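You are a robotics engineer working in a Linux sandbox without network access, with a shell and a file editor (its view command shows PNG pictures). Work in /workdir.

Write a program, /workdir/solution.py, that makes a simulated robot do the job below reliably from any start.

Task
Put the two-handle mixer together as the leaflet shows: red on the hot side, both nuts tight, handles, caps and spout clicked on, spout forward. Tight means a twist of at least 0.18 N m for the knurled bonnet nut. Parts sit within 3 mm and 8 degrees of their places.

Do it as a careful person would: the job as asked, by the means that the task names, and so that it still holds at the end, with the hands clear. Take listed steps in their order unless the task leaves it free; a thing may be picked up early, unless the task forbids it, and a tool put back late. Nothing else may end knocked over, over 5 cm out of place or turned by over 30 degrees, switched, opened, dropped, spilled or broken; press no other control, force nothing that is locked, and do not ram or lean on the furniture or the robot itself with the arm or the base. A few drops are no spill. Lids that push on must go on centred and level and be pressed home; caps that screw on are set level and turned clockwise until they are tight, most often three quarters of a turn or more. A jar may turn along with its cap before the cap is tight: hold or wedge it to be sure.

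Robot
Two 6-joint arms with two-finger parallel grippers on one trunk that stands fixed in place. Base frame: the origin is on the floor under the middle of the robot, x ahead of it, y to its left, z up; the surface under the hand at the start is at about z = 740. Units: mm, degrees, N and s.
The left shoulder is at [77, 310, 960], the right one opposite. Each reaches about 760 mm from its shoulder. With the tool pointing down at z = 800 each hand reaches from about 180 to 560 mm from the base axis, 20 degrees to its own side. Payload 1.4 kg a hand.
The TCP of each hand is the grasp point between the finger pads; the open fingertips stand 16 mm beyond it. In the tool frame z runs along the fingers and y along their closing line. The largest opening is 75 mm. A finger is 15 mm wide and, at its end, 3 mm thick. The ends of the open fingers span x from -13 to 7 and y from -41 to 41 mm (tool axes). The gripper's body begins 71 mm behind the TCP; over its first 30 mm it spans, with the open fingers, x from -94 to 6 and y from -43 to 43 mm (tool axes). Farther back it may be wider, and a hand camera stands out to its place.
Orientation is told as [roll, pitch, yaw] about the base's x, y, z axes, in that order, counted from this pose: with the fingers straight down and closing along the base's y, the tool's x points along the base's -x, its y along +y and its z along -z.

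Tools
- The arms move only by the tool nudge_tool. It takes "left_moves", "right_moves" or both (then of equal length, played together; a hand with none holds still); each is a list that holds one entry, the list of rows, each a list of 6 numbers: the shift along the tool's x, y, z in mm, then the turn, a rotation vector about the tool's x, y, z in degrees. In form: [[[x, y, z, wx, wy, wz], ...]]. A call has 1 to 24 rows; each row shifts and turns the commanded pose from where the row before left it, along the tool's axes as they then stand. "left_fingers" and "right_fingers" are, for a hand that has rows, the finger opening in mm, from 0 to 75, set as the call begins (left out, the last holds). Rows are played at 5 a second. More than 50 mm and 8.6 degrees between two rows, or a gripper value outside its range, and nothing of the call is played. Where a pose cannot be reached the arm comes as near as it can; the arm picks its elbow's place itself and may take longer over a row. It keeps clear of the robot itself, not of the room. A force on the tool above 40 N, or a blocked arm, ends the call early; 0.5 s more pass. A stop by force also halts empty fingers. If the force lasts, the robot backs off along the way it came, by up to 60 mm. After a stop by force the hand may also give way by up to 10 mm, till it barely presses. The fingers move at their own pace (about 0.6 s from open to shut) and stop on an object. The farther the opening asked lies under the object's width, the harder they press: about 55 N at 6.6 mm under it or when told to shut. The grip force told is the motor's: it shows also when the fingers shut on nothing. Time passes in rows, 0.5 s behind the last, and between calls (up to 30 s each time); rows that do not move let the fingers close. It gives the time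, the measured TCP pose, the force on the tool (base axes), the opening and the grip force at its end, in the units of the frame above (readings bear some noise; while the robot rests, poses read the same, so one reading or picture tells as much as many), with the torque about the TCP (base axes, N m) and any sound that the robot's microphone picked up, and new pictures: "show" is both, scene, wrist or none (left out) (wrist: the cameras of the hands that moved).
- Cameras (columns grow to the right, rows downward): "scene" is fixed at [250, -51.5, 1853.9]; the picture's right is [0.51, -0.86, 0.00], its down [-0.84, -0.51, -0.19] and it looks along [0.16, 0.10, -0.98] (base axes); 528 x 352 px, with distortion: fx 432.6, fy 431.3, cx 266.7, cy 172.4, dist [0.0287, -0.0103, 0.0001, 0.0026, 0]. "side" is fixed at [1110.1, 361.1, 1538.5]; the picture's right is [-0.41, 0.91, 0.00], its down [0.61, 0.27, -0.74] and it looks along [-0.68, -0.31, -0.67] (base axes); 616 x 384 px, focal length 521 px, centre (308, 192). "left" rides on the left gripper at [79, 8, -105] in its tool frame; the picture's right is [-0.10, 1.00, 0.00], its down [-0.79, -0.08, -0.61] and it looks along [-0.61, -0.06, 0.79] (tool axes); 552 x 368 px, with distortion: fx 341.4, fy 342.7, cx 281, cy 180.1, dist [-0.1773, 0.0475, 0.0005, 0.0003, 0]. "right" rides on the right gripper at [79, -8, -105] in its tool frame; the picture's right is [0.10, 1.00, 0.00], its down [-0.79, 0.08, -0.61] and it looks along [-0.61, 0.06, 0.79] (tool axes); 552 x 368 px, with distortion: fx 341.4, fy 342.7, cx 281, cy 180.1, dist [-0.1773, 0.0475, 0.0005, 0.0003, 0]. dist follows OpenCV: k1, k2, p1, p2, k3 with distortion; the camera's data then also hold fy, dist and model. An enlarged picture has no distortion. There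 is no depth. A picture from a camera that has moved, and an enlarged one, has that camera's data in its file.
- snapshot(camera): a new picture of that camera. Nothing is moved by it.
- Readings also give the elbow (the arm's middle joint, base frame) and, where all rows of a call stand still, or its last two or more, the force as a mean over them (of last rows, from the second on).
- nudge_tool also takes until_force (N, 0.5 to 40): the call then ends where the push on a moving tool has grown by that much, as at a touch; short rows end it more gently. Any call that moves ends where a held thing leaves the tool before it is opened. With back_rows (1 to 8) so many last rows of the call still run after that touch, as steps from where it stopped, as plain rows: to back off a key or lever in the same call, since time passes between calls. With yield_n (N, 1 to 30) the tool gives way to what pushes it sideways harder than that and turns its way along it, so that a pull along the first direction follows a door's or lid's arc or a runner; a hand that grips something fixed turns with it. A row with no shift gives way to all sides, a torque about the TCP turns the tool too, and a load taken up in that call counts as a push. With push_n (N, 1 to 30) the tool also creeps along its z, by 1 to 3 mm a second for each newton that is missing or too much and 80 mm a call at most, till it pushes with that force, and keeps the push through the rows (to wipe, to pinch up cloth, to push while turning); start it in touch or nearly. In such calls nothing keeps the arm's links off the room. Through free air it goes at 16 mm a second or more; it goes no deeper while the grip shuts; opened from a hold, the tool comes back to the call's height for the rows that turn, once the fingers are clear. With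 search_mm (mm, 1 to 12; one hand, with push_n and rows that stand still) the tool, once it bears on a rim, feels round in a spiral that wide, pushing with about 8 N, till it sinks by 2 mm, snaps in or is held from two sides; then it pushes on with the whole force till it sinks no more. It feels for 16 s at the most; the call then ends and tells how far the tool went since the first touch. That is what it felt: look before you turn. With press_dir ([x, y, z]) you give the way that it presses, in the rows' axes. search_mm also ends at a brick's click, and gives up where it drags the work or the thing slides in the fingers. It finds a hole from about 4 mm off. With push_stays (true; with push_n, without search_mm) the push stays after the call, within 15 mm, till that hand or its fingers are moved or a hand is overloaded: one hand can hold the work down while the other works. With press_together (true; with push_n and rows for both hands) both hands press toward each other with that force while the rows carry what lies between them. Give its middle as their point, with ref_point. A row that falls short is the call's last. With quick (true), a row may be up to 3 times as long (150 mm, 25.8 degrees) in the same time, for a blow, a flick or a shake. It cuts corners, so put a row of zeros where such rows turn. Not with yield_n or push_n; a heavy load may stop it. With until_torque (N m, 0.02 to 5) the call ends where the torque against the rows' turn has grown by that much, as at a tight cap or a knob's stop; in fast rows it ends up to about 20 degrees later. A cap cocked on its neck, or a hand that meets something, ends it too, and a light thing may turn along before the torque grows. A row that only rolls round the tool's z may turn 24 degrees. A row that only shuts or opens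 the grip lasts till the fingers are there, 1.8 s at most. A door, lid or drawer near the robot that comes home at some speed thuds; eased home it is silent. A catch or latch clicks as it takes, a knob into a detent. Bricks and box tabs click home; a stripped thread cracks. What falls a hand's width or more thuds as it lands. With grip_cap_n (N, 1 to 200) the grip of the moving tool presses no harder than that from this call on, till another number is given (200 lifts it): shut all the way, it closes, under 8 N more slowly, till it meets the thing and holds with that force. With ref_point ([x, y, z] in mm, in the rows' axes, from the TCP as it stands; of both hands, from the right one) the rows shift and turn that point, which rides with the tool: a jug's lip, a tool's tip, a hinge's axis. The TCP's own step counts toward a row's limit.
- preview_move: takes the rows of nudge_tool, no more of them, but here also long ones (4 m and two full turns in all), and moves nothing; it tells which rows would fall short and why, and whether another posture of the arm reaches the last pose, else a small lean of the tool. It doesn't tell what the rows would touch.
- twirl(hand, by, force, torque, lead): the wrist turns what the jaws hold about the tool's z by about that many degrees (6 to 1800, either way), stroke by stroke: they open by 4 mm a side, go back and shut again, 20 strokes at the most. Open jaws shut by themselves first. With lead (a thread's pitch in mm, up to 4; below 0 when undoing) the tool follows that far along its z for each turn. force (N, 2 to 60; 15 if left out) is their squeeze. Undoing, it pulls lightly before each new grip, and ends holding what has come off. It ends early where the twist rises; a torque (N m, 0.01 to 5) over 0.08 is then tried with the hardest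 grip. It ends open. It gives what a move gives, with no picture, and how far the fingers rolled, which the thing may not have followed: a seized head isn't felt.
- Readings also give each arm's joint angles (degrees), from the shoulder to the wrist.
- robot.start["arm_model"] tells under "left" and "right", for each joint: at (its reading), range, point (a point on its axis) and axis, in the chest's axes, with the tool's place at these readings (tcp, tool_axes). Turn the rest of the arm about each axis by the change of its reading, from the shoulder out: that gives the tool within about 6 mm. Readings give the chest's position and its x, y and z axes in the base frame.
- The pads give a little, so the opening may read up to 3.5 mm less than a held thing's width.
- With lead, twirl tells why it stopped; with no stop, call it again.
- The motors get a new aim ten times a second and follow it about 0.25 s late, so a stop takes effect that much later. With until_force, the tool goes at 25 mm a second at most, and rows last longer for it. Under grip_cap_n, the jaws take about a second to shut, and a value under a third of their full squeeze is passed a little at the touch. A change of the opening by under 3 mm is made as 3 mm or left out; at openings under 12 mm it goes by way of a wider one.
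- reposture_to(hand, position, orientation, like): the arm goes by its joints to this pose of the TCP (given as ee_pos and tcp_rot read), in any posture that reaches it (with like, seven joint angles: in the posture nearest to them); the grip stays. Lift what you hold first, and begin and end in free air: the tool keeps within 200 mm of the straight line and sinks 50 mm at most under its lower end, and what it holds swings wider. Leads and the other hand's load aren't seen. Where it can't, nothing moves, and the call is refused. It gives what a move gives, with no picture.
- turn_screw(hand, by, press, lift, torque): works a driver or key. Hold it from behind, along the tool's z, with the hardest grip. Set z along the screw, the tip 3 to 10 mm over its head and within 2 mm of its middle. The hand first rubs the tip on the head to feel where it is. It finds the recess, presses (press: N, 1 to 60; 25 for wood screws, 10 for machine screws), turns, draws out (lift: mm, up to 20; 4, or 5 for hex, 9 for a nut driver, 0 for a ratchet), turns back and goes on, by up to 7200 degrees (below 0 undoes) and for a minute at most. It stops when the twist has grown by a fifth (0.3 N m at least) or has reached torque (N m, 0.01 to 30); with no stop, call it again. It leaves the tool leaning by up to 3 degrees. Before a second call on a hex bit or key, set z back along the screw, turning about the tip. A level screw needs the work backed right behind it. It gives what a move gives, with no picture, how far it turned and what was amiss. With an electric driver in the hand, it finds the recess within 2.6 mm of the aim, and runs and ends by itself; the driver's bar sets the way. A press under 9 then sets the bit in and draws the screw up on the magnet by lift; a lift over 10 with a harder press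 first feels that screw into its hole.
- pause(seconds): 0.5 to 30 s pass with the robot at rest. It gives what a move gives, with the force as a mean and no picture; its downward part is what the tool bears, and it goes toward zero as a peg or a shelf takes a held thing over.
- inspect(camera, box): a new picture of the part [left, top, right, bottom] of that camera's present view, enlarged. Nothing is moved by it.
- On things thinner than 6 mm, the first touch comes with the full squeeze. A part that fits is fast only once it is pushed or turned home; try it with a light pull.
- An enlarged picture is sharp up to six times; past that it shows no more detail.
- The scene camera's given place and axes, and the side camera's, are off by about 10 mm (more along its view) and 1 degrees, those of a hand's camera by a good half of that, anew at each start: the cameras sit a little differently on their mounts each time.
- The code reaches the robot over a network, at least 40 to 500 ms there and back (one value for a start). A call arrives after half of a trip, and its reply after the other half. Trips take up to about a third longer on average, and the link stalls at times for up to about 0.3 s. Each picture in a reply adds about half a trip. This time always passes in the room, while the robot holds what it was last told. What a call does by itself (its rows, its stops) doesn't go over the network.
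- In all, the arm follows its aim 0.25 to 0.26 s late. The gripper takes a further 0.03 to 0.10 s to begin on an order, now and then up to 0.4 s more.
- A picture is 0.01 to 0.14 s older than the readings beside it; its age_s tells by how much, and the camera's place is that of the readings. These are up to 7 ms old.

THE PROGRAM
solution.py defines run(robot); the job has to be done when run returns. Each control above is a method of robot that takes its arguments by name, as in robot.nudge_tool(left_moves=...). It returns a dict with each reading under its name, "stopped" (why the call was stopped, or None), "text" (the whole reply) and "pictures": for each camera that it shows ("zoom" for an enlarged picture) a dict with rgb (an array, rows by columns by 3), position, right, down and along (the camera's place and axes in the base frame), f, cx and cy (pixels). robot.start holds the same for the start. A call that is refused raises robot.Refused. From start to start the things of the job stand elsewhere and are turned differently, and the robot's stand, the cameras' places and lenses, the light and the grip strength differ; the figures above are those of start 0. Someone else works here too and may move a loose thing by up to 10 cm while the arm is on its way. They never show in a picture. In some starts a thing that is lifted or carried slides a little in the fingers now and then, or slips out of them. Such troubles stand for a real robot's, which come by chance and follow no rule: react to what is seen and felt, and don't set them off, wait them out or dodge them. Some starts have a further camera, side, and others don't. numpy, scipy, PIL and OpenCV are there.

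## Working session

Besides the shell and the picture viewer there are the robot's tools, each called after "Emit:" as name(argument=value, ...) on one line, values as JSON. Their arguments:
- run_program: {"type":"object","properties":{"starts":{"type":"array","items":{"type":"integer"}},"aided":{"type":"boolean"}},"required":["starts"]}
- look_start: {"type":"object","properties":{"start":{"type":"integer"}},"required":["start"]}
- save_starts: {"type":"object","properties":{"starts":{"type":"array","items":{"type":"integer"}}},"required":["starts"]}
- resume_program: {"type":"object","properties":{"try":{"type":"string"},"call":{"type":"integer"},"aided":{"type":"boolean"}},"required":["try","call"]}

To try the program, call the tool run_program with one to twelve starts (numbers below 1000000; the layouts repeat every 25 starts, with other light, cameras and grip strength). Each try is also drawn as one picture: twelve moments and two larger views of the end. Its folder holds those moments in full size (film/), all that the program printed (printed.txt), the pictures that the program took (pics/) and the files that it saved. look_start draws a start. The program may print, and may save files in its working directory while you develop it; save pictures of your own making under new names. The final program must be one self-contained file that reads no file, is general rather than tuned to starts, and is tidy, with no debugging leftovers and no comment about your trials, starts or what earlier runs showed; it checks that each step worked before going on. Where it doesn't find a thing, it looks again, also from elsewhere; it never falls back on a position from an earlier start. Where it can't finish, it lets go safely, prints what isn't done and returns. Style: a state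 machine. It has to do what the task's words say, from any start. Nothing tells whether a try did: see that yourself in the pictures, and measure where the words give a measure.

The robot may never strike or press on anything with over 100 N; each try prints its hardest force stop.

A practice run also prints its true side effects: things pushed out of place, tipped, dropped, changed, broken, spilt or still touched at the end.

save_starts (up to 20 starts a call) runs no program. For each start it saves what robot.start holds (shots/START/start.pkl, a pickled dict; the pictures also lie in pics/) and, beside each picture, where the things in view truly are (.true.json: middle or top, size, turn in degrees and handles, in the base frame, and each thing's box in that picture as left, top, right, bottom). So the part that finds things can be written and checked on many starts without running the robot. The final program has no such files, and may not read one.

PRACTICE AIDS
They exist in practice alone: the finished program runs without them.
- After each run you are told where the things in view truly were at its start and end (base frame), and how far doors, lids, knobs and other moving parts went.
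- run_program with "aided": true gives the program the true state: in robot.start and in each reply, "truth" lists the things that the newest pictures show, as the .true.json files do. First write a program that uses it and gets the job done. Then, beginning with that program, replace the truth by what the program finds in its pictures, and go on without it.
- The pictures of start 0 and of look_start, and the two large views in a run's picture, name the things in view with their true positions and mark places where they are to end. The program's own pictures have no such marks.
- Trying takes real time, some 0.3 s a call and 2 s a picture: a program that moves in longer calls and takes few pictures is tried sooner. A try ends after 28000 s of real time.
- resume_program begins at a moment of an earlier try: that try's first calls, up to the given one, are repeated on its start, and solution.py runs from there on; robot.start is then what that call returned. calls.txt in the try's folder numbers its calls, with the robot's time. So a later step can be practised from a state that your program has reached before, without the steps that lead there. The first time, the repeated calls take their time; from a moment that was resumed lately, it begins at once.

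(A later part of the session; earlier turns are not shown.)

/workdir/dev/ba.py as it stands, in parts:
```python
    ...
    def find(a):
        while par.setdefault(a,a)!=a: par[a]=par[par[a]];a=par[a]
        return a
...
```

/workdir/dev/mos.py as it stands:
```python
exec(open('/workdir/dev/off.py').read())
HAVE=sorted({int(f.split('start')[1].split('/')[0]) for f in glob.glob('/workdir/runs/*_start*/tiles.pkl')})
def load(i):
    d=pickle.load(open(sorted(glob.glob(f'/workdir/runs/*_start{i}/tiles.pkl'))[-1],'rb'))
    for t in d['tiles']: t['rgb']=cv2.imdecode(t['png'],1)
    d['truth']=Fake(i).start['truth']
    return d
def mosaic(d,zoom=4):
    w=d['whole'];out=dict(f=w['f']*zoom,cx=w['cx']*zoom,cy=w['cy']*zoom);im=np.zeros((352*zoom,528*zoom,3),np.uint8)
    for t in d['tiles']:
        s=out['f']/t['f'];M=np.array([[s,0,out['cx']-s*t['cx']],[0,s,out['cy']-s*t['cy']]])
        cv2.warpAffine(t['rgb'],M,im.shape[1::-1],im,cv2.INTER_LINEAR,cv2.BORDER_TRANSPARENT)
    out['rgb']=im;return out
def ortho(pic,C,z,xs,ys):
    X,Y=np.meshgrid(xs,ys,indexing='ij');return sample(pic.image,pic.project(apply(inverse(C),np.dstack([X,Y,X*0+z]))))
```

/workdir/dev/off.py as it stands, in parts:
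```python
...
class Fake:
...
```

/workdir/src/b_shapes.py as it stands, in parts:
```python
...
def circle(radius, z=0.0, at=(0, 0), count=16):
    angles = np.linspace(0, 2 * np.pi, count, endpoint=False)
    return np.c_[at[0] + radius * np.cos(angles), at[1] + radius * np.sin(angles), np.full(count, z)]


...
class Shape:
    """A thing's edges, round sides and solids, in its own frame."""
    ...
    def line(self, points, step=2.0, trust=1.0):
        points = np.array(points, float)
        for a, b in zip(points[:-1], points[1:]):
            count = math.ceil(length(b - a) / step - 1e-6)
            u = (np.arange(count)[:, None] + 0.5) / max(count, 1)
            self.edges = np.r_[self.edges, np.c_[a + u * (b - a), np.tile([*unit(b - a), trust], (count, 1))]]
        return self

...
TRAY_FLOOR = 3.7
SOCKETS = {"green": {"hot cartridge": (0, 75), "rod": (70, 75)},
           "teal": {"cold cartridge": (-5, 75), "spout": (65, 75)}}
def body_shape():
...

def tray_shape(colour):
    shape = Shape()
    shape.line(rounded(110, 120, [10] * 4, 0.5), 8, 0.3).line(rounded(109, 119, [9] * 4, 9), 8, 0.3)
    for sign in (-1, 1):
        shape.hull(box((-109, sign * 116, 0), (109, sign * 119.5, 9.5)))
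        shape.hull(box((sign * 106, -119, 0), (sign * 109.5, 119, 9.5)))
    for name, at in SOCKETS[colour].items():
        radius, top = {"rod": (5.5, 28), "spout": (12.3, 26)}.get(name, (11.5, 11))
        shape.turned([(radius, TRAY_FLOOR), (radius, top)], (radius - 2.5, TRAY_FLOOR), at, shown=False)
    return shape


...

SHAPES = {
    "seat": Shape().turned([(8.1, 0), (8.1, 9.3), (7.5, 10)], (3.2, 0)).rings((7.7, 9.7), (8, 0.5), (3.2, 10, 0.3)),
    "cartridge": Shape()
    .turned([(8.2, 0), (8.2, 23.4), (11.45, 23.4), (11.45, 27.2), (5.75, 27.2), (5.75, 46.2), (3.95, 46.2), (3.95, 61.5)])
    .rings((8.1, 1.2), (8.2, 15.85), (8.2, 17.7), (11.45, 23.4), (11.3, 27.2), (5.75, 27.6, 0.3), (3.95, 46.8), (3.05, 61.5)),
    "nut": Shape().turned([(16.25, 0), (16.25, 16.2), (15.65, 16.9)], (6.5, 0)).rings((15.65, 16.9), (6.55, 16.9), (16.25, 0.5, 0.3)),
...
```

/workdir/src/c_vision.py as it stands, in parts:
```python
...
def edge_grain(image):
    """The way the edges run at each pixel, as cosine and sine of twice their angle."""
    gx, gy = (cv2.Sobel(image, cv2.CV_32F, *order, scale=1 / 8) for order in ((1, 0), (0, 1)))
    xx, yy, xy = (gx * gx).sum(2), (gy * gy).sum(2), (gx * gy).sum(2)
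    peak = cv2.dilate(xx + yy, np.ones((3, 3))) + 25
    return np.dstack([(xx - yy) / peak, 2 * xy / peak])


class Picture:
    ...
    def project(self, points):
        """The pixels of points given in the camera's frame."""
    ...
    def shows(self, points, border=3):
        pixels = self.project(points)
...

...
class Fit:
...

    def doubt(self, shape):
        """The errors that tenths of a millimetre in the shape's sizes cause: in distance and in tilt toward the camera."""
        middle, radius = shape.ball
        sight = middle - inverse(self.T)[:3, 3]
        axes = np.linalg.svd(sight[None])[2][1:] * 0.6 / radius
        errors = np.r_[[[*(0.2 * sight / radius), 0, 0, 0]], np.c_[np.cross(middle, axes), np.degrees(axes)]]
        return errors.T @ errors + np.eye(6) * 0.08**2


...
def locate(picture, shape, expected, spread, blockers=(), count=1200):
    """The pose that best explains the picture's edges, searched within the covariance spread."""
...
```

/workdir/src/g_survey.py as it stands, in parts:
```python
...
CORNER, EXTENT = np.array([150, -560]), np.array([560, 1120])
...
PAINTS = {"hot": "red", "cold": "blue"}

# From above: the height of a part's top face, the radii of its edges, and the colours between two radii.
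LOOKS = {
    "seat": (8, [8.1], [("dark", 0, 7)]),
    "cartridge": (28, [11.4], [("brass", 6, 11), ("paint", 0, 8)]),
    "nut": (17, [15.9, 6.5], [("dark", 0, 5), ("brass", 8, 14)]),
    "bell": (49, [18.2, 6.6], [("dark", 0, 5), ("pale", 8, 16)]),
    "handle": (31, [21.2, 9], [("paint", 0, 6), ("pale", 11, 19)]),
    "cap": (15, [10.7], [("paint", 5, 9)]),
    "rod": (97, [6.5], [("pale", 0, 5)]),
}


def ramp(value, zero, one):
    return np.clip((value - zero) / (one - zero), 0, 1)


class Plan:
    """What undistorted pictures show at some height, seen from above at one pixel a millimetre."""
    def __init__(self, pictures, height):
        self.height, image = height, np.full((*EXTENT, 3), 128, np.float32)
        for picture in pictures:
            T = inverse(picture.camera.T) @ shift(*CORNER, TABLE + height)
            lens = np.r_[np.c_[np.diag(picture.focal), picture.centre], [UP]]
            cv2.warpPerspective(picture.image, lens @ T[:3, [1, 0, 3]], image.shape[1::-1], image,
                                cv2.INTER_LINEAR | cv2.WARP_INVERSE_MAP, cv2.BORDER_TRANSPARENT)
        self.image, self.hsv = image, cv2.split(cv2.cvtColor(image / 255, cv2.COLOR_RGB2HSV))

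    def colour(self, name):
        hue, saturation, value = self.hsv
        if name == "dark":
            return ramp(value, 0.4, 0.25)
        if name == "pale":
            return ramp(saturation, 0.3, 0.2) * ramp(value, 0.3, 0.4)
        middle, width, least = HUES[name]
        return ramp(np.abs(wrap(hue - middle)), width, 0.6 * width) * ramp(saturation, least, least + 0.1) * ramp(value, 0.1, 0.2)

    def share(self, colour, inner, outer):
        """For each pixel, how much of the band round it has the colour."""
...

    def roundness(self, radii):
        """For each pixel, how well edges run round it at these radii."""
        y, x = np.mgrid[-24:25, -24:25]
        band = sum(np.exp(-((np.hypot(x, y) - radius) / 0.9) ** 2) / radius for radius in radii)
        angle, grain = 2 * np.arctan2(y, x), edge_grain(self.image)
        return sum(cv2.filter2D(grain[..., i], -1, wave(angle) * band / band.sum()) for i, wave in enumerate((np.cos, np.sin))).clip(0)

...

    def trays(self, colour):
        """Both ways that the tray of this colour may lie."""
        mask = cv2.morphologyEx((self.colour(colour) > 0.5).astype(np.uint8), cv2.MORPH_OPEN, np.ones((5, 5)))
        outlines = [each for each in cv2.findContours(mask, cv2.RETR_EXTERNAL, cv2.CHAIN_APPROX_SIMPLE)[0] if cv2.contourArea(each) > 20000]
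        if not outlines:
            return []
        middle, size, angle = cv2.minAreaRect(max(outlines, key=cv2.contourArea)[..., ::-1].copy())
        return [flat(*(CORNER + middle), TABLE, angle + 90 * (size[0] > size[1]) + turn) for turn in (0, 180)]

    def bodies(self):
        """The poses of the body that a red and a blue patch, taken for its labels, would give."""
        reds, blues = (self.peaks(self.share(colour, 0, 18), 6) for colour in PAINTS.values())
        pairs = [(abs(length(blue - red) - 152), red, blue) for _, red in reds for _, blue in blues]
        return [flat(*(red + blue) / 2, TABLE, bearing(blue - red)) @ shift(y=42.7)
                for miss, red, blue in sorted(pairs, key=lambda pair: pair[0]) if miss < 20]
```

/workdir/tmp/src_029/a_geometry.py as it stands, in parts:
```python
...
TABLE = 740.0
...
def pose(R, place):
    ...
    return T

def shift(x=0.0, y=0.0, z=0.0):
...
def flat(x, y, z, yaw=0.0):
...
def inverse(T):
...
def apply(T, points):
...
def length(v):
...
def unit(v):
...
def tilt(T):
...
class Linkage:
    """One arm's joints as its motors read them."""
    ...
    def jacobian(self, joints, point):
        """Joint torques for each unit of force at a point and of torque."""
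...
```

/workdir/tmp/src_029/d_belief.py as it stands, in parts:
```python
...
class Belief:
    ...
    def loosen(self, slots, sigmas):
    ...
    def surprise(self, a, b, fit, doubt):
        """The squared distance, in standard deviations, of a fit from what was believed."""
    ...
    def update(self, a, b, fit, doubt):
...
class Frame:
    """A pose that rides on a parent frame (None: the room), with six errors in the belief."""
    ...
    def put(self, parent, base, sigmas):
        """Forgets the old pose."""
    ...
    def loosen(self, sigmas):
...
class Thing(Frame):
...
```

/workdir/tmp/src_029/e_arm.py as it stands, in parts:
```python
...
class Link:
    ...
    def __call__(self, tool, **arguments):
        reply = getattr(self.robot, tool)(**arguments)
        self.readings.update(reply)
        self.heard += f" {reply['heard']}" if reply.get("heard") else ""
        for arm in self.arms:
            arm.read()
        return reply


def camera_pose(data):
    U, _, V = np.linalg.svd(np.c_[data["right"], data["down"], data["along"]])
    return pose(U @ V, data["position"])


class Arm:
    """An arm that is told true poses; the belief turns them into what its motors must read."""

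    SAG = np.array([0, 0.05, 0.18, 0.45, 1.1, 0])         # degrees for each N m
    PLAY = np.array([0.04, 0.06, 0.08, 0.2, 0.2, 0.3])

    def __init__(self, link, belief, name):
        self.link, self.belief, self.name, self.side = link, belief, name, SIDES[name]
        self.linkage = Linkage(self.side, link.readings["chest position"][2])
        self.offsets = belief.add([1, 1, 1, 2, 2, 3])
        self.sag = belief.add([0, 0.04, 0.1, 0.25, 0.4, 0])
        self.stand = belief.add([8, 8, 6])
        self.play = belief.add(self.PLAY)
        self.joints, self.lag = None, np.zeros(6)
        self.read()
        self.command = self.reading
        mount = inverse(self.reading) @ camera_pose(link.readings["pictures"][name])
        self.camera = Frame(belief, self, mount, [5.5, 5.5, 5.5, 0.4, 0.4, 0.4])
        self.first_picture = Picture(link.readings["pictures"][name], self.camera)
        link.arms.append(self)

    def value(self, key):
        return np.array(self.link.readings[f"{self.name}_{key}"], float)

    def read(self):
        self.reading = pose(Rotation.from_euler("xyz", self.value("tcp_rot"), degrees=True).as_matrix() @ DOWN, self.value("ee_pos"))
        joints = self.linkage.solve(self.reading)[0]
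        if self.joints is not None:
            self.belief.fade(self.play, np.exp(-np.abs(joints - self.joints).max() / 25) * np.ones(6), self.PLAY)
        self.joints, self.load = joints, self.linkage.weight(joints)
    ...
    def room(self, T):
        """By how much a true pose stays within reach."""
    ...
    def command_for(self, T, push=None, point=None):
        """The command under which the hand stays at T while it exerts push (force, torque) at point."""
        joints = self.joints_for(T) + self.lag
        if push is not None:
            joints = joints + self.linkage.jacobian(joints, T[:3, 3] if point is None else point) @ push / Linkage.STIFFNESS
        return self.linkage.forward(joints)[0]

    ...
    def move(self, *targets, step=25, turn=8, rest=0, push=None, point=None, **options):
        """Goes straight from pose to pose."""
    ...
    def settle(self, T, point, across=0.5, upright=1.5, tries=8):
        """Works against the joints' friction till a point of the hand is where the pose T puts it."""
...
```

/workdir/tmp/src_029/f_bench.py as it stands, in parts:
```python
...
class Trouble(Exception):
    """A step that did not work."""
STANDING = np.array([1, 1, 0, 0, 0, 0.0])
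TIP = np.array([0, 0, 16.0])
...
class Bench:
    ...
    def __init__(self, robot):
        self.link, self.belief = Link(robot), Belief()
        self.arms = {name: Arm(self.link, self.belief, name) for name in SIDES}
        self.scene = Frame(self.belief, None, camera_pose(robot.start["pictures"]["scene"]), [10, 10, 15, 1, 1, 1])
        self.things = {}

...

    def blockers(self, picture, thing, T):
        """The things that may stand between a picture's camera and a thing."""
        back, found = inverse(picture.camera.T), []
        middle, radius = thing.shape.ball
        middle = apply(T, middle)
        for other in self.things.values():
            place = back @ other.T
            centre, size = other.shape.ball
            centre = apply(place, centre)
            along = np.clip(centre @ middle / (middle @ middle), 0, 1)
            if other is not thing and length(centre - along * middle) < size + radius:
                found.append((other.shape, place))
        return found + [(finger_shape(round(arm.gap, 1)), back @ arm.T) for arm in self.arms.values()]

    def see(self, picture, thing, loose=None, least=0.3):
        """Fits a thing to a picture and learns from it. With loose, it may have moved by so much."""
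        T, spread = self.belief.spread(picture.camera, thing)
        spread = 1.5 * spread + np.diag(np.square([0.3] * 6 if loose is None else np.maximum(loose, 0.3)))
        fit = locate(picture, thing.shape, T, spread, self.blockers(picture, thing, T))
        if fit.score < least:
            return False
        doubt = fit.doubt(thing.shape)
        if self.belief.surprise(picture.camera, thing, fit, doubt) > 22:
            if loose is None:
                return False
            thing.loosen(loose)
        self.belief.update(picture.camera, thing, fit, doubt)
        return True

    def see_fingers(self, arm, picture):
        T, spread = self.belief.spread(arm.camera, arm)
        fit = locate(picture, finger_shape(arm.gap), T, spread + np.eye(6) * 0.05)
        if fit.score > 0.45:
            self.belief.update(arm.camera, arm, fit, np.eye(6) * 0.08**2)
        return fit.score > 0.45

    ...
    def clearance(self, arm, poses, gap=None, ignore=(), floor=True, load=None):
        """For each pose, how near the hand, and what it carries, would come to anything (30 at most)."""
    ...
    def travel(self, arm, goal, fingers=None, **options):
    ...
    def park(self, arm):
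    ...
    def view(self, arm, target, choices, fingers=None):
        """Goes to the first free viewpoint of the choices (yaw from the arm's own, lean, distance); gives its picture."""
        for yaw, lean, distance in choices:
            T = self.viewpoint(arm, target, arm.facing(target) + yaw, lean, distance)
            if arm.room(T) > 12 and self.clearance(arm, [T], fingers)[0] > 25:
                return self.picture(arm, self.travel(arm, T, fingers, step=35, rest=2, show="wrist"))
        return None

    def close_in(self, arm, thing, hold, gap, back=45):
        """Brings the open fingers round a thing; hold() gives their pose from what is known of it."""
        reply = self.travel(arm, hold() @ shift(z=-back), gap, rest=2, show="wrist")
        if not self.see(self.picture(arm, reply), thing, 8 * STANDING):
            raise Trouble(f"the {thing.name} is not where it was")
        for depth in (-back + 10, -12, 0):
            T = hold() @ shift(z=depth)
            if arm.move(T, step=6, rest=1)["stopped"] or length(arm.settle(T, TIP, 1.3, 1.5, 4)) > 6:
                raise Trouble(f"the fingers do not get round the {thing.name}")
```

```bash
cd /workdir && sed -i 's/wrap(bearing(bs\[0\]\[:3,0\])-body\[.yaw.\]):.1f/wrap(bearing(bs[0][:3,0])-body["yaw"]) if bs else 0:.1f/' dev/surv1.py && python3 - <<'P'
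exec(open('/workdir/dev/mos.py').read())
class Cam: parent=None
rows=[]
for i in HAVE:
    d=load(i);c=Cam();c.T=camera_pose(d['whole']);pics=[Picture(t,c) for t in d['tiles']]
    body=[t for t in d['truth'] if t['name']=='faucet body'][0];B=flat(*body['centre'][:2],TABLE,body['yaw'])
    p=Plan(pics,37.6);bs=p.bodies();off=bs[0][:2,3]-B[:2,3] if bs else np.zeros(2)
    row=[]
    for x in (-76,76):
        u=(apply(B,(x,-42,0))[:2]+off-CORNER).astype(int);row.append(p.image[u[0]-30:u[0]+30,u[1]-30:u[1]+30])
    for kind in LOOKS:
        p=Plan(pics,LOOKS[kind][0]+2)
        for t in sorted([t for t in d['truth'] if kind in t['name']],key=lambda t:-t['centre'][1]):
            u=(np.array(t['centre'][:2])+off-CORNER).astype(int);row.append(p.image[u[0]-30:u[0]+30,u[1]-30:u[1]+30])
    rows.append(np.hstack(row));print(i,len(bs),off)
cv2.imwrite('/workdir/tmp/a.png',cv2.resize(np.vstack(rows).astype(np.uint8),None,fx=1.6,fy=1.6)[...,::-1])
P
```

```text
0 1 [  3.3 -20.2]
1 1 [ 2.8 -8.4]
2 0 [0. 0.]
5 0 [0. 0.]
6 0 [0. 0.]
8 1 [11.6 -4. ]
10 1 [-9.7 -9.3]
11 1 [11.4 10.6]
13 1 [ 7.7 -1. ]
16 0 [0. 0.]
17 0 [0. 0.]
20 1 [-0.2 11.7]
22 0 [0. 0.]
23 0 [0. 0.]
```

View /workdir/tmp/a.png

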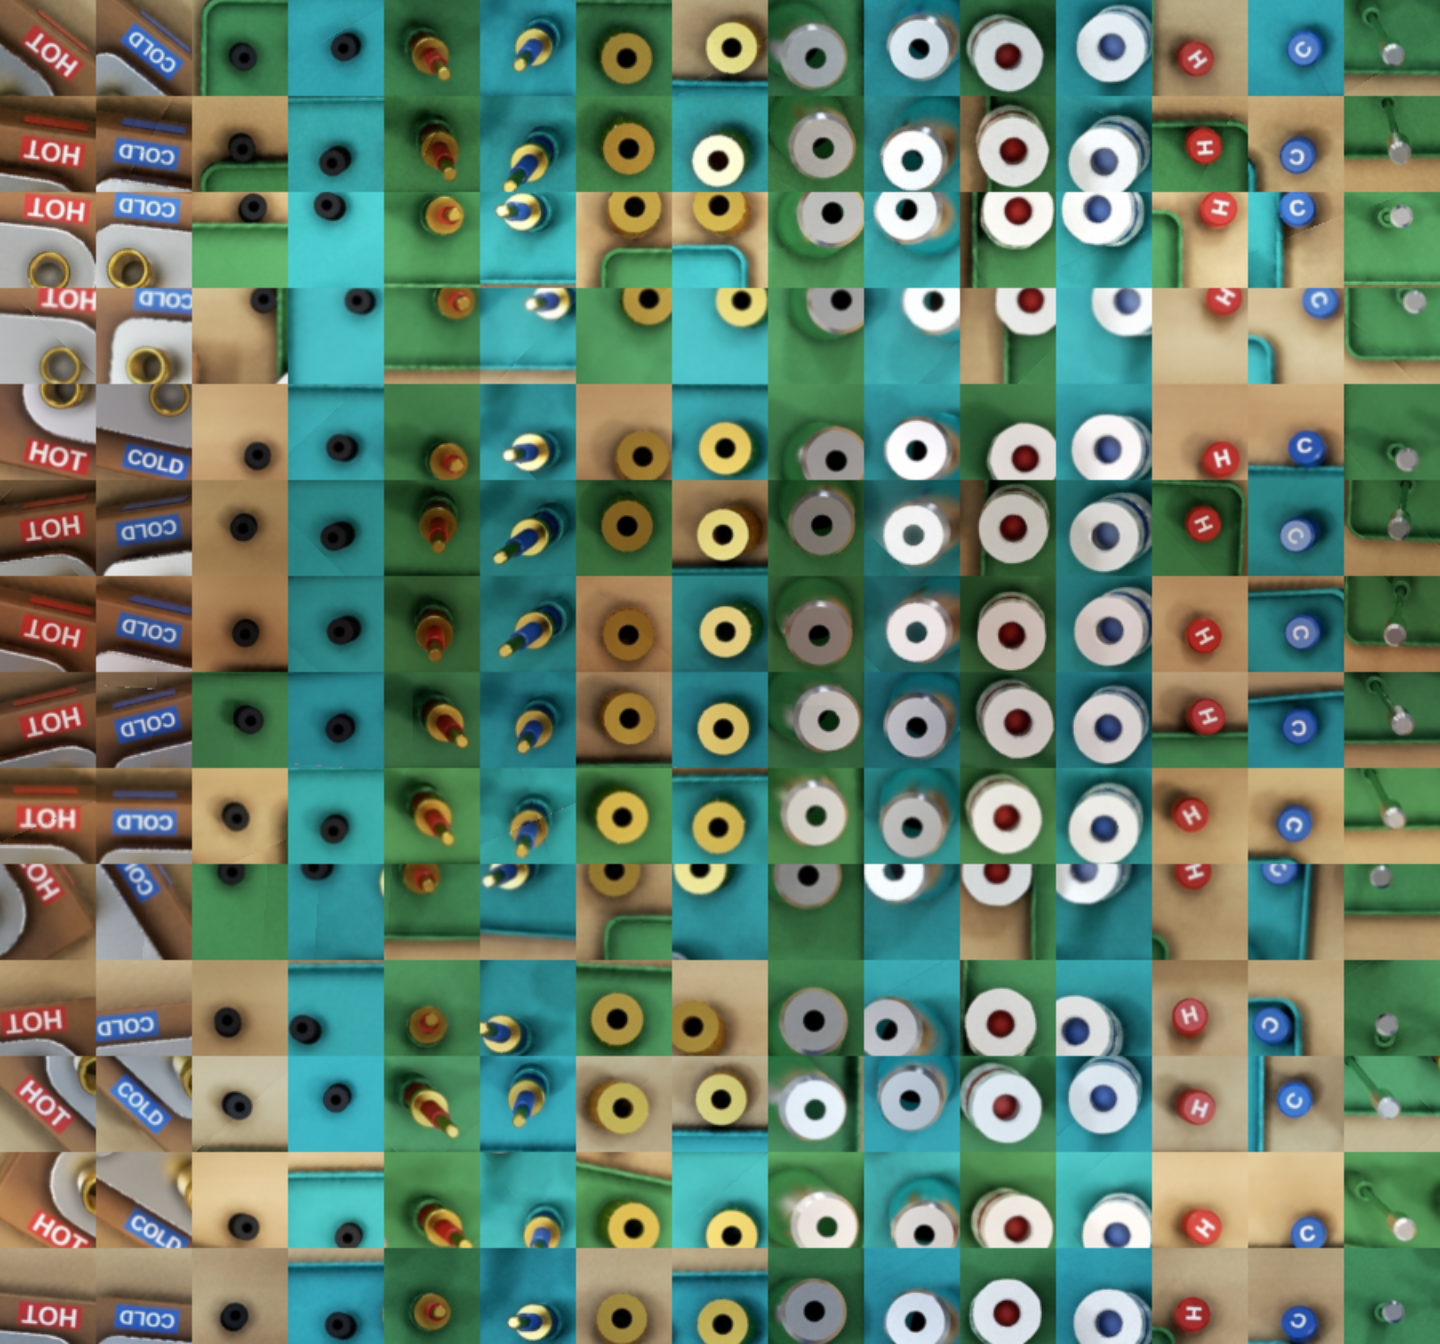

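```bash
cd /workdir && python3 - <<'P'
s=open('src/g_survey.py').read()
a=s.index('LOOKS = {');b=s.index('def ramp')
s=s[:a]+'''LOOKS = {
    "handle": (31, [21.2], [("paint", 0, 6), ("pale", 11, 19)]),
    "bell": (49, [18.2, 6.6], [("pale", 8, 16)]),
    "nut": (17, [15.9, 6.5], [("black", 0, 5), ("bright", 8, 14)]),
    "cartridge": (28, [11.4], [("brass", 6, 11), ("paint", 0, 8)]),
    "cap": (15, [10.7], [("paint", 5, 9)]),
    "seat": (8, [8.1], [("black", 0, 7), ("bright", 11, 15)]),
}


'''+s[b:]
s=s.replace('''        if name == "dark":
            return ramp(value, 0.4, 0.25)
''','''        if name == "black":
            return ramp(value, 0.4, 0.25) * ramp(saturation * value, 0.15, 0.08)
        if name == "bright":
            return ramp(value, 0.2, 0.35)
''')
a=s.index('    def roundness');b=s.index('    def trays')
s=s[:a]+'''    def roundness(self, radius):
        """For each pixel, how well edges run round it at this radius."""
        y, x = np.mgrid[-24:25, -24:25]
        band, angle = np.exp(-((np.hypot(x, y) - radius) / 0.9) ** 2), 2 * np.arctan2(y, x)
        return sum(cv2.filter2D(self.grain[..., i], -1, wave(angle) * band / band.sum())
                   for i, wave in enumerate((np.cos, np.sin))).clip(0)

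    @cached_property
    def grain(self):
        return edge_grain(self.image)

    @staticmethod
    def peaks(score, least):
        """The best places of a score, each as (score, xy)."""
        found = []
        while score.max() > least and len(found) < 10:
            row, column = np.unravel_index(score.argmax(), score.shape)
            found.append((score[row, column], CORNER + (row, column)))
            cv2.circle(score, (int(column), int(row)), 14, 0, -1)
        return found

    def parts(self, kind, paint):
        _, radii, bands = LOOKS[kind]
        edges = np.prod([self.roundness(radius) for radius in radii], 0) ** (1 / len(radii))
        shares = [ramp(self.share(paint if colour == "paint" else colour, *band), 0, 0.7) for colour, *band in bands]
        return self.peaks(edges * np.sqrt(np.prod(shares, 0)), 0.12)

'''+s[b:]
s=s.replace("(self.peaks(self.share(colour, 0, 18), 6) for","(self.peaks(cv2.GaussianBlur(self.colour(colour), (0, 0), 12), 0.08) for")
open('src/g_survey.py','w').write(s)
P
python3 dev/surv1.py
```

```text
0 bodies 15 off [ 4.5 -9.8] -5.4 trays [89, 89] |han 63/0 |han 63/0 |bel 56/33 |nut 63/33 |car 31/0 |car 38/0 |cap 63/20 |cap 56/23 |sea 54/24 2.0s
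1 bodies 41 off [6.2 7.9] 10.9 trays [91, 91] |han 55/0 |han 0/61 |bel 0/65 |nut 0/67 |car 24/0 |car 0/34 |cap 72/23 |cap 0/74 |sea 0/56 1.9s
2 bodies 12 off [-20.1   0.3] -0.4 trays [90, 90] |han 40/15 |han 49/0 |bel 48/28 |nut 62/35 |car 24/0 |car 26/0 |cap 56/23 |cap 62/23 |sea 51/32 1.9s
5 bodies 17 off [-30.8   4.9] -3.9 trays [90, 90] |han 56/14 |han 64/14 |bel 50/32 |nut 67/35 |car 25/0 |car 20/0 |cap 65/21 |cap 77/20 |sea 50/29 1.8s
6 bodies 12 off [15.8  7.9] -0.7 trays [89, 89] |han 47/0 |han 52/0 |bel 53/32 |nut 63/39 |car 22/0 |car 27/0 |cap 62/23 |cap 63/25 |sea 54/29 1.9s
8 bodies 41 off [ 12.2 -16.8] -8.4 trays [87, 90] |han 63/0 |han 60/0 |bel 0/61 |nut 63/34 |car 0/24 |car 36/0 |cap 76/22 |cap 40/26 |sea 53/32 1.9s
10 bodies 34 off [ -8.3 -21.6] -0.3 trays [89, 92] |han 62/0 |han 61/0 |bel 51/28 |nut 53/35 |car 20/0 |car 33/0 |cap 66/20 |cap 53/23 |sea 57/29 2.2s
11 bodies 29 off [12.8 -1. ] 2.0 trays [90, 95] |han 0/53 |han 61/0 |bel 0/58 |nut 65/34 |car 0/30 |car 39/0 |cap 0/62 |cap 66/24 |sea 0/57 1.8s
13 bodies 31 off [ 8.1 12.3] 11.8 trays [91, 90] |han 67/0 |han 62/0 |bel 62/31 |nut 64/37 |car 26/0 |car 37/0 |cap 0/55 |cap 80/22 |sea 0/57 1.8s
16 bodies 18 off [-15.5  -0.8] 8.8 trays [90, 86] |han 51/0 |han 0/55 |bel 61/30 |nut 0/70 |car 27/0 |car 25/0 |cap 64/21 |cap 0/57 |sea 0/58 1.8s
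17 bodies 23 off [  9.5 -11.5] 1.0 trays [87, 91] |han 43/0 |han 40/0 |bel 53/28 |nut 59/39 |car 30/0 |car 37/0 |cap 53/23 |cap 65/25 |sea 50/30 2.0s
20 bodies 49 off [-9.8 -0.7] 9.9 trays [90, 89] |han 62/15 |han 62/15 |bel 61/30 |nut 63/31 |car 29/0 |car 40/0 |cap 40/19 |cap 77/22 |sea 56/23 2.2s
22 bodies 15 off [20.5  8.2] 0.6 trays [79, 90] |han 63/0 |han 57/0 |bel 57/30 |nut 65/31 |car 32/0 |car 38/0 |cap 65/21 |cap 67/20 |sea 56/26 2.4s
23 bodies 23 off [ 11.3 -14.2] -8.5 trays [91, 90] |han 63/12 |han 0/66 |bel 0/61 |nut 0/67 |car 29/0 |car 0/24 |cap 68/20 |cap 67/23 |sea 0/55 2.4s
```

```bash
cd /workdir && python3 - <<'P'
s=open('src/g_survey.py').read()
a=s.index("        found = []\n        while score.max()");b=s.index('    def parts')
s=s[:a]+'''        spots = np.argwhere((score == cv2.dilate(score, np.ones((15, 15)))) & (score > least))
        return sorted(((score[tuple(spot)], CORNER + spot) for spot in spots), key=lambda peak: -peak[0])[:10]

'''+s[b:]
open('src/g_survey.py','w').write(s)
P
python3 dev/surv1.py
```

```text
0 bodies 1 off [  4. -19.] -0.4 trays [89, 89] |han 63/0 |han 63/0 |bel 56/33 |nut 63/33 |car 31/0 |car 38/0 |cap 63/20 |cap 56/23 |sea 54/24 2.8s
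1 bodies 1 off [ 5.3 -6.2] 1.4 trays [91, 91] |han 55/0 |han 61/0 |bel 62/31 |nut 60/34 |car 24/0 |car 34/0 |cap 72/23 |cap 74/21 |sea 44/27 2.7s
2 bodies 1 off [-20.1   0.3] -0.4 trays [90, 90] |han 40/15 |han 49/0 |bel 48/28 |nut 62/35 |car 24/0 |car 26/0 |cap 56/23 |cap 62/23 |sea 51/32 2.5s
5 bodies 1 off [-23.9  11.3] 0.7 trays [90, 90] |han 56/14 |han 64/14 |bel 50/32 |nut 67/35 |car 25/0 |car 20/0 |cap 65/21 |cap 77/20 |sea 50/29 2.5s
6 bodies 1 off [15.8  7.9] -0.7 trays [89, 89] |han 47/0 |han 52/0 |bel 53/32 |nut 63/39 |car 22/0 |car 27/0 |cap 62/23 |cap 63/25 |sea 54/29 2.9s
8 bodies 1 off [11.2 -2.7] 1.2 trays [87, 90] |han 63/0 |han 60/0 |bel 61/30 |nut 63/34 |car 24/0 |car 36/0 |cap 76/22 |cap 40/22 |sea 53/32 3.0s
10 bodies 1 off [-7.6 -6.8] 0.8 trays [89, 92] |han 62/0 |han 61/0 |bel 51/28 |nut 53/35 |car 20/0 |car 33/0 |cap 66/20 |cap 53/23 |sea 57/29 2.8s
11 bodies 1 off [11.3 12.8] 1.6 trays [90, 95] |han 53/0 |han 61/0 |bel 58/31 |nut 65/34 |car 30/0 |car 39/0 |cap 62/21 |cap 66/24 |sea 55/30 2.7s
13 bodies 2 off [ 8.2 -1.7] 2.4 trays [91, 90] |han 67/0 |han 62/0 |bel 62/31 |nut 64/37 |car 26/0 |car 37/0 |cap 55/21 |cap 80/22 |sea 53/26 3.0s
16 bodies 2 off [-27.7  -8.8] 0.1 trays [90, 86] |han 51/0 |han 55/0 |bel 61/30 |nut 59/36 |car 27/0 |car 25/0 |cap 64/21 |cap 57/24 |sea 53/29 2.5s
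17 bodies 1 off [  9.5 -11.5] 1.0 trays [87, 91] |han 43/0 |han 40/0 |bel 53/28 |nut 59/39 |car 30/0 |car 37/0 |cap 53/23 |cap 65/25 |sea 50/30 2.6s
20 bodies 2 off [-0.3 10. ] 0.2 trays [90, 89] |han 62/15 |han 62/15 |bel 61/30 |nut 63/31 |car 29/0 |car 40/0 |cap 40/19 |cap 77/22 |sea 56/23 2.5s
22 bodies 1 off [20.5  8.2] 0.6 trays [79, 90] |han 63/0 |han 57/0 |bel 57/30 |nut 65/31 |car 32/0 |car 38/0 |cap 65/21 |cap 67/20 |sea 56/26 2.8s
23 bodies 1 off [13.  -0.2] 1.0 trays [91, 90] |han 63/12 |han 66/12 |bel 52/30 |nut 61/33 |car 29/0 |car 24/0 |cap 68/20 |cap 67/23 |sea 49/28 2.6s
```

```bash
cd /workdir && grep -l "blocked" runs/*/printed.txt; grep -h -B6 -A3 "blocked" runs/01[5-7]*/printed.txt | cut -c1-260 | head -40; grep -h "slide" runs/017*/printed.txt | cut -c1-200 | awk 'NR%3==0' | head -30; cat dev/x2.py
```

```text
runs/015_start0/printed.txt
36    slide [ 495.5  -35.6 -125.8] [-0.9 -6.8 -2.1] [-8.9  -0.55  0.    0.    0.   -0.09] 808.5 [12.1  3.2  1.4] 28.9
37    slide [ 486.   -36.8 -126.4] [-1.3 -5.6 -1.4] [-9.16 -1.66  0.    0.    0.   -0.16] 808.6 [15.5  4.9  0. ] 28.9
38    slide [ 476.5  -39.2 -126.8] [-1.8 -3.2 -1.1] [-9.52 -2.31  0.    0.    0.   -0.22] 808.5 [13.5  3.8  0.6] 28.9
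39    slide [ 467.6  -41.3 -127.6] [-2.9 -1.1 -0.2] [-10.1   -2.53   0.     0.     0.    -0.23] 808.5 [11.6  4.1  1.4] 28.9
40    slide [ 453.8  -42.9 -128.1] [0.9 0.6 0.3] [-9.93 -2.42  0.    0.    0.   -0.21] 808.8 [15.2  5.   0.2] 28.9
41    slide [ 446.9  -43.7 -128.3] [-2.2  1.3  0.5] [-10.37  -2.17   0.     0.     0.    -0.19] 808.7 [12.6  4.4  1.2] 28.9
   [42] nudge_tool: stops so far: 1 | stopped in row 2 (right hand): the arm was blocked; the commanded pose is now the measured one
42    slide [ 443.   -43.7 -129.4] [-8.3  1.4  1.6] [-12.03  -1.9    0.     0.     0.    -0.11] 810.4 [-0.5 -1.  -0.4] 28.9
   [43] nudge_tool: stops so far: 1
   [44] nudge_tool: stops so far: 1
def main(R):
    b=restore();h=Hauler(b)
    h.draw_near();truth('body');say(h.place);checkpoint(b)
    h.square_up();truth('body');say(h.place);checkpoint(b)
```

```bash
cd /workdir && for r in 016 017; do grep -h "slide\|stopped" runs/$r*/printed.txt | cut -c1-150 | awk 'NR%3==0' | head -22; echo; done; ls runs/017*
```

```text
calls.txt
ck98.pkl
film
film.png
log.pkl
pics
printed.txt
seen.pkl
solution.py
v0094_body.jpg
v0095_body.jpg
v0097_body.jpg
v0098_body.jpg
v0099_hot_seat.jpg
v0113_body.jpg
```

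```bash
cd /workdir && grep -h "INSPECT\|grasp \|shut\|PRESS\|SCREW\|tight" runs/02[6-9]*/printed.txt | cut -c1-150; grep -h -B3 "INSPECT" runs/029*/printed.txt | grep -v "body\|INSPECT\|^--" | cut -c1-150; grep -h "press\|snap" runs/029*/printed.txt | cut -c1-150
```

```text
441    grasp hot cap left 40 (5, 44, np.float64(6.797381589913812))
449    shut 20.2 54.4
474 PRESS True
478 INSPECT hot cap [-0.07  0.38 -0.9  -0.07  0.17  0.  ]
478    grasp cold seat right -57 (5, 38.2, np.float64(10.566474244310598))
489    shut 15.1 11.4
517 INSPECT cold seat None
517    grasp cold cartridge right -2 (25, 33.4, np.float64(13.41551247258542))
533    shut 10.5 55.1
517    grasp cold cartridge right -2 (25, 33.4, np.float64(13.273455122387077))
530    shut 10.3 55.1
561 INSPECT cold cartridge [ 0.05 -0.06  0.39  0.35  0.67  0.  ]
561    grasp cold nut right -2 (0, 54.4, np.float64(10.879278464009435))
571    shut 31.9 55.1
660    tight 1107.4537805406255
660 SCREW True
662 INSPECT cold nut [ 0.05  0.15 -1.3   0.08  0.24 -0.1 ]
662    grasp cold bell right 5 (15, 67, np.float64(19.590817188915935))
672    shut 43.2 27.6
708 INSPECT cold bell [ 0.03  0.65 -0.71 -0.71  0.1  -0.19]
708    grasp cold handle right 85 (5, 65.4, np.float64(7.762907478811144))
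723    shut 42.9 55.0
754 PRESS True
758 INSPECT cold handle [-0.05  0.15 -0.51 -0.32 -0.22 -0.16]
758    grasp cold cap right 2 (5, 44, np.float64(30.0))
766    shut 20.2 54.9
793 PRESS True
797 INSPECT cold cap [-0.11  0.51 -1.45 -0.21  0.16 -0.16]
797    grasp spout right 0 (25, 38.6, np.float64(11.23560494747528))
814    shut 16.2 55.0
850 PRESS True
854 INSPECT spout [-0.02  0.21 -1.26 -1.61  0.2   2.47]
854    grasp rod left -15 (50, 35, np.float64(30.0))
869    shut 0.0 29.3
561   see cold cartridge zoom ok 0.67 off [ 0.2 -0.3  1.   0.5  1.  -0. ] moved [ 0.1 -0.1  0.4  0.3  0.7  0. ] sur 1 0.2s
662   see cold nut zoom ok 0.47 off [-0.3  0.3 -2.2 -0.2 -0.2  0. ] moved [-0.1 -0.  -1.3 -0.  -0.1  0. ] sur 1 0.2s
708   see cold bell zoom ok 0.64 off [-0.9  1.5 -1.9  0.1  0.2  0. ] moved [ 0.   0.4 -0.5 -0.7  0.   0. ] sur 5 0.2s
758   see cold handle zoom ok 0.55 off [-0.5 -0.1 -0.8 -1.  -0.3 -0. ] moved [-0.2 -0.1 -0.2 -0.3 -0.4  0. ] sur 1 0.3s
797   see cold cap zoom ok 0.60 off [-0.3  0.6 -2.1  0.   0.4  0. ] moved [ 0.1  0.1 -1.  -0.2  0.2  0. ] sur 1 0.2s
854   see spout  ok 0.47 off [-0.2  0.8 -1.8 -1.6  0.3  2.5] moved [-0.   0.2 -1.3 -1.6  0.2  2.5] sur 4 0.3s
749    press 8 [-0.4  -0.02 -0.07] [-0.3 -0.6  6.2]
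750    press 11 [-0.22 -0.72 -0.37] [-0.6  0.3  9.2]
751    press 14 [-0.23 -0.72 -0.76] [ 0.9  1.1 12.7]
752    press 17 [-0.1  -0.93 -1.04] [-0.3  0.5 15.5]
   [753] nudge_tool: heard: snap
753    press 20 [-1.04 -0.67 -2.34] [-0.5  0.7 17.5]
788    press 8 [ 0.8  -0.77 -0.14] [-1.7 -0.4  5.7]
789    press 11 [ 0.72 -0.84 -0.53] [ 0.9  0.4 10.1]
790    press 14 [ 1.08 -1.26 -0.73] [-1.  -0.1 11.6]
791    press 17 [ 0.5  -0.88 -1.01] [ 0.7  0.1 14.9]
   [792] nudge_tool: heard: snap
792    press 20 [ 0.44 -1.32 -2.41] [ 0.1  0.3 16.7]
841    press 8 [-0.63 -0.57 -0.16] [-1.1  0.2  6.7]
842    press 11 [-1.49 -0.45 -0.74] [ 0.2  1.4 11. ]
843    press 14 [-1.97 -0.38 -1.21] [ 0.3  0.7 13.6]
844    press 17 [-2.49 -1.24 -1.58] [ 0.9  0.9 15.3]
845    press 20 [-2.7  -2.09 -2.25] [-0.4 -0.1 19.2]
846    press 23 [-4.15 -4.04 -3.84] [-0.4  0.7 21.4]
847    press 26 [-5.07 -4.74 -6.36] [-0.8  0.5 22.9]
848    press 29 [-5.73 -5.79 -8.25] [-0.8 -0.1 24.7]
   [849] nudge_tool: heard: snap
849    press 32 [-6.38 -5.7  -9.66] [-1.2 -0.3 26. ]
```

```bash
cd /workdir && python3 - <<'P'
s=open('src/e_arm.py').read()
s=s.replace('''        return reply


def camera_pose(data):
    U, _, V = np.linalg.svd(np.c_[data["right"], data["down"], data["along"]])
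    return pose(U @ V, data["position"])

''','''        return reply

    def wait(self):
        """Waits till both arms have come to rest."""
        for _ in range(4):
            before = [arm.reading[:3, 3] for arm in self.arms]
            self("pause", seconds=0.5)
            if all(length(arm.reading[:3, 3] - place) < 0.35 for arm, place in zip(self.arms, before)):
                return


class Camera(Frame):
    def __init__(self, link, belief, name, arm, sigmas):
        data = link.readings["pictures"][name]
        U, _, V = np.linalg.svd(np.c_[data["right"], data["down"], data["along"]])
        T = pose(U @ V, data["position"])
        super().__init__(belief, arm, T if arm is None else inverse(arm.reading) @ T, sigmas)
        self.link, self.name, self.first = link, name, Picture(data, self)

    def picture(self, reply=None):
        """The picture that came with a reply, or else a new one."""
        if not reply or self.name not in reply.get("pictures", {}):
            reply = self.link("snapshot", camera=self.name)
        return Picture(reply["pictures"][self.name], self)

    def enlarged(self, corner, size):
        corner = np.clip(corner, 0, self.first.size - size)
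        reply = self.link("inspect", camera=self.name, box=[int(v) for v in (*corner, *(corner + size))])
        return Picture(reply["pictures"]["zoom"], self)

    def close_up(self, points, margin=12):
        """An enlarged picture of what lies round some points of the room."""
        pixels, whole = self.first.project(apply(inverse(self.T), points)), self.first.size
        size = whole * np.clip(((np.ptp(pixels, axis=0) + 2 * margin) / whole).max(), 0.17, 0.9)
        return self.enlarged((pixels.min(0) + pixels.max(0) - size) / 2, size)

''')
s=s.replace('''        mount = inverse(self.reading) @ camera_pose(link.readings["pictures"][name])
        self.camera = Frame(belief, self, mount, [5.5, 5.5, 5.5, 0.4, 0.4, 0.4])
        self.first_picture = Picture(link.readings["pictures"][name], self.camera)
''','''        self.camera = Camera(link, belief, name, self, [5.5, 5.5, 5.5, 0.4, 0.4, 0.4])
''')
s=s.replace('''            joints = joints + self.linkage.jacobian(joints, T[:3, 3] if point is None else point) @ push / Linkage.STIFFNESS
''','''            torques = self.linkage.jacobian(joints, T[:3, 3] if point is None else point) @ push
            joints = joints + torques * (1 / Linkage.STIFFNESS + self.SAG)
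''')
open('src/e_arm.py','w').write(s)

s=open('src/f_bench.py').read()
a=s.index("        self.scene = Frame(");b=s.index("    def blockers(")
s=s[:a]+'''        self.scene = Camera(self.link, self.belief, "scene", None, [10, 10, 15, 1, 1, 1])
        self.things = {}

    # looking

    def note(self, name, shape, T, sigmas, camera):
        """Enters a thing where a camera shows it: as sure as sigmas against that camera, and no surer in the room."""
        if name not in self.things:
            self.things[name] = Thing(self.belief, name, shape, T, np.zeros(6))
        thing, seen = self.things[name], inverse(camera.T) @ T
        thing.put(None, T, [100, 100, *sigmas[2:]])
        sight, weight = unit(inverse(seen)[:3, 3]), np.zeros((6, 6))
        weight[:3, :3] = (np.eye(3) - np.outer(sight, sight)) / sigmas[0] ** 2
        self.belief.update(camera, thing, Fit(seen, weight, np.zeros(6), 1.0), np.zeros((6, 6)))
        return thing

'''+s[b:]
a=s.index("    def see(self");b=s.index("    def see_fingers(")
s=s[:a]+'''    def see(self, picture, thing, loose=None, least=0.3):
        """Fits a thing to a picture and learns from it. With loose, it may have moved by so much."""
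        T, spread = self.belief.spread(picture.camera, thing)
        blockers, best = self.blockers(picture, thing, T), None
        for slack in [np.zeros(6)] + ([] if loose is None else [loose]):
            fit = locate(picture, thing.shape, T, 1.5 * spread + np.diag(np.maximum(slack, 0.3) ** 2), blockers)
            doubt = fit.doubt(thing.shape, picture)
            moved = fit.score > least and self.belief.surprise(picture.camera, thing, fit, doubt) > 22
            if fit.score > least and (slack is loose or not moved):
                best, least = (fit, doubt, moved), fit.score + 0.07
            if least > 0.62:
                break
        if best:
            fit, doubt, moved = best
            if moved:
                thing.loosen(loose)
            self.belief.update(picture.camera, thing, fit, doubt)
        return best is not None

'''+s[b:]
s=s.replace('''return self.picture(arm, self.travel(arm, T, fingers, step=35, rest=2, show="wrist"))''','''return arm.camera.picture(self.travel(arm, T, fingers, step=35, rest=3, show="wrist"))''')
a=s.index("    def close_in(")
s=s[:a]+'''    def close_in(self, arm, thing, hold, gap):
        """Brings the open fingers round a thing; hold() gives their pose from what is known of it."""
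        reply = self.travel(arm, hold() @ shift(z=-45), gap, rest=3, show="wrist")
        for back in (32, 14, 0):
            if back and not self.see(arm.camera.picture(reply), thing, 8 * STANDING):
                raise Trouble(f"the {thing.name} is not where it was")
            T, reply = hold() @ shift(z=-back), None
            if arm.move(T, step=6, rest=1)["stopped"] or length(arm.settle(T, TIP, 1.3 + back / 20, 1.5 + back / 10, 4)) > 6:
                raise Trouble(f"the fingers do not get round the {thing.name}")

    def withdraw(self, arm):
        """Opens a hand a little and takes it straight out of whatever it is near."""
        if self.clearance(arm, [arm.T])[0] < 15:
            arm.lag = np.zeros(6)
            arm.move(arm.T, step=6, rest=3, fingers=arm.gap + 12)
            back = arm.T @ shift(z=-15)
            arm.move(back, shift(z=30) @ back, step=8)
'''
open('src/f_bench.py','w').write(s)

s=open('src/c_vision.py').read()
s=s.replace('''    def doubt(self, shape):
        """The errors that tenths of a millimetre in the shape's sizes cause: in distance and in tilt toward the camera."""''','''    def doubt(self, shape, picture):
        """The errors that tenths of a millimetre in the shape's sizes cause, mostly in distance and in tilt toward the camera."""''')
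s=s.replace("return errors.T @ errors + np.eye(6) * 0.08**2","return errors.T @ errors + np.eye(6) * max(0.08, 0.25 * length(sight) / picture.focal[0]) ** 2")
open('src/c_vision.py','w').write(s)

s=open('src/g_survey.py').read()
a=s.index('# From above');b=s.index('def ramp')
s=s[:a]+'''# From above: the height of a part's top face, the radii of its edges, the colours between two radii, and the least score.
LOOKS = {
    "handle": (31, [21.2], [("paint", 0, 6), ("pale", 11, 19)], 0.25),
    "bell": (49, [18.2, 6.6], [("pale", 8, 16)], 0.36),
    "nut": (17, [15.9, 6.5], [("black", 0, 5), ("bright", 8, 14)], 0.4),
    "cartridge": (28, [11.4], [("brass", 6, 11), ("paint", 0, 8)], 0.11),
    "cap": (15, [10.7], [("paint", 5, 9)], 0.27),
    "seat": (8, [8.1], [("black", 0, 7), ("bright", 11, 15)], 0.33),
}


'''+s[b:]
s=s.replace("_, radii, bands = LOOKS[kind]","_, radii, bands, least = LOOKS[kind]").replace("np.prod(shares, 0)), 0.12)","np.prod(shares, 0)), least)")
s=s.replace("        self.height, image = height, np.full","        image = np.full")
s+='''

def kind_of(name):
    return name.split()[-1]


class Surveyor:
    """Finds the body, the trays and the loose parts."""

    def __init__(self, bench):
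        self.bench, self.things = bench, bench.things

    def tiles(self):
        """Enlarged pictures of the scene camera that cover the table."""
        camera = self.bench.scene
        spots = apply(inverse(camera.T), np.mgrid[170:671:20, -520:521:20, TABLE:TABLE + 101:100].reshape(3, -1).T)
        size = camera.first.size // 4
        cells = np.unique(camera.first.project(spots[camera.first.shows(spots)]) // size, axis=0)
        return [camera.enlarged(cell * size - 2, size + 4) for cell in cells]

    def find_body(self, pictures):
        bench, camera = self.bench, pictures[0].camera
        if "body" in self.things:
            body = self.things["body"]
            if bench.see(camera.close_up(body.skin, 4), body, 8 * STANDING):
                return True
        for T in Plan(pictures, 37.6).bodies()[:3]:
            body = bench.note("body", BODY, T, [3, 3, 0, 0, 0, 3], camera)
            if bench.see(camera.close_up(body.skin, 4), body):
                return True
        return False

    def footing(self, place, radius):
        """How high a part stands at a place, and how far that may be off in height and tilt."""
        for colour in SOCKETS.keys() & self.things.keys():
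            inside = ((108, 118) - np.abs(apply(inverse(self.things[colour].T), (*place, TABLE))[:2])).min()
            if abs(inside) < radius:
                return TABLE + TRAY_FLOOR * (inside > 0), [2.5, 9, 9]
            if inside > 0:
                return TABLE + TRAY_FLOOR, [0.3, 1, 1]
        return TABLE, [0.3, 1, 1]

    def standing_parts(self, pictures):
        """The places of the upright parts beside the body, by kind and colour."""
        back, taken, found = inverse(self.things["body"].T), [], {}
        for kind, (height, radii, bands, _) in LOOKS.items():
            plan = Plan(pictures, height + 2)
            for side in PAINTS if any(band[0] == "paint" for band in bands) else [""]:
                places = found[f"{side} {kind}".strip()] = []
                for _, place in plan.parts(kind, PAINTS.get(side)):
                    beside = (np.abs(apply(back, (*place, TABLE))[:2]) > (125, 55)).any()
                    if beside and all(length(place - other) > size + radii[0] - 4 for other, size in taken):
                        places.append(place)
                        taken.append((place, radii[0]))
        return found

    def find_trays(self, pictures, found):
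        plan, cartridges = Plan(pictures, 9), found["hot cartridge"] + found["cold cartridge"]
        for colour, sockets in SOCKETS.items():
            socket, poses = (*next(iter(sockets.values())), 0), plan.trays(colour)
            if colour in self.things:
                poses = [T for T in poses if T[:3, 0] @ self.things[colour].T[:3, 0] > 0]
            if poses:
                T = min(poses, key=lambda T: min([length(apply(T, socket)[:2] - place) for place in cartridges] + [T[0, 0] + 30]))
                self.bench.note(colour, tray_shape(colour), T, [2, 2, 0, 0, 0, 1], pictures[0].camera)

    def find_parts(self, pictures, found, names):
        """Enters the named parts that the pictures show, and gives their names."""
        camera, seen = pictures[0].camera, []
        for name in names:
            kind, side = kind_of(name), -1 if name.startswith("cold") else 1
            places = found.get(name, found.get(kind, [])[:2])
            if kind in found and len(places) == 1 and sum(kind_of(other) == kind for other in names) > 1:
                places = [place for place in places if place[1] * side > 0]
            if places:
                place = places[0] if name in found else max(places, key=lambda place: place[1] * side)
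                height, sigmas = self.footing(place, LOOKS[kind][1][0])
                self.bench.note(name, SHAPES[kind], flat(*place, height), [1.5, 1.5, *sigmas, 3], camera)
                seen.append(name)
        return seen

    def find_socketed(self, names):
        """Enters the rod and the spout where their trays hold them."""
        seen = []
        for colour in SOCKETS.keys() & self.things.keys():
            for name in SOCKETS[colour].keys() & set(names) - {"hot cartridge", "cold cartridge"}:
                T = self.things[colour].T @ shift(*SOCKETS[colour][name], TRAY_FLOOR)
                self.bench.note(name, SHAPES[name], T, [2, 2, 1, 2, 2, 4], self.bench.scene)
                seen.append(name)
        return seen

    def survey(self, names):
        """Looks over the whole table for the body and the named parts; forgets those that it does not find."""
        for arm in self.bench.arms.values():
            self.bench.park(arm)
        pictures = self.tiles()
        if not self.find_body(pictures):
            raise Trouble("the body is not to be seen")
        found = self.standing_parts(pictures)
        self.find_trays(pictures, found)
        seen = self.find_parts(pictures, found, names) + self.find_socketed(names)
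        for name in set(names) - set(seen):
            self.things.pop(name, None)
        return found
'''
open('src/g_survey.py','w').write(s)
s=open('src/b_shapes.py').read()
s=s.replace("def tray_shape(colour):","@cache\ndef tray_shape(colour):").replace("SHAPES = {","BODY = body_shape()\nSHAPES = {")
open('src/b_shapes.py','w').write(s)
P
grep -n "picture(\|close_up(" src/h_body.py src/i_parts.py
```

```text
src/h_body.py:105:        bench.see(bench.picture(arm, reply), body)
src/i_parts.py:134:        picture = bench.close_up(arm, np.r_[self.part.skin, site], 12)
src/i_parts.py:144:        self.look(arm, bench.picture(arm, bench.travel(arm, self.hand_at(above), rest=2, show="wrist")))
src/i_parts.py:248:        bench.see(bench.picture(arm, reply), self.body, 8 * STANDING)
src/i_parts.py:249:        picture = bench.close_up(arm, part.skin, 45)
```

```bash
cd /workdir && python3 - <<'P'
exec(open('/workdir/dev/off.py').read())
ims=[]
for i,cam in ((0,'side'),(1,'side'),(3,'scene'),(5,'scene')):
    s=Fake(i).start;d=s['pictures'][cam];p=Picture(d,None);U,_,V=np.linalg.svd(np.c_[d["right"],d["down"],d["along"]]);T=inverse(pose(U@V,d['position']));im=np.ascontiguousarray(d['rgb'])
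    sh=Shape()
    for z in (830,890): sh.line([(-20,-380,z),(140,-380,z),(140,380,z),(-20,380,z)],10)
    for u in p.project(apply(T,sh.edges[:,:3])): cv2.circle(im,(int(u[0]),int(u[1])),1,(255,0,255),-1)
    ims.append(cv2.resize(im,(800,510)))
cv2.imwrite('tmp/a.png',np.vstack([np.hstack(ims[:2]),np.hstack(ims[2:])])[...,::-1])
P
```

```text
(no output)
```

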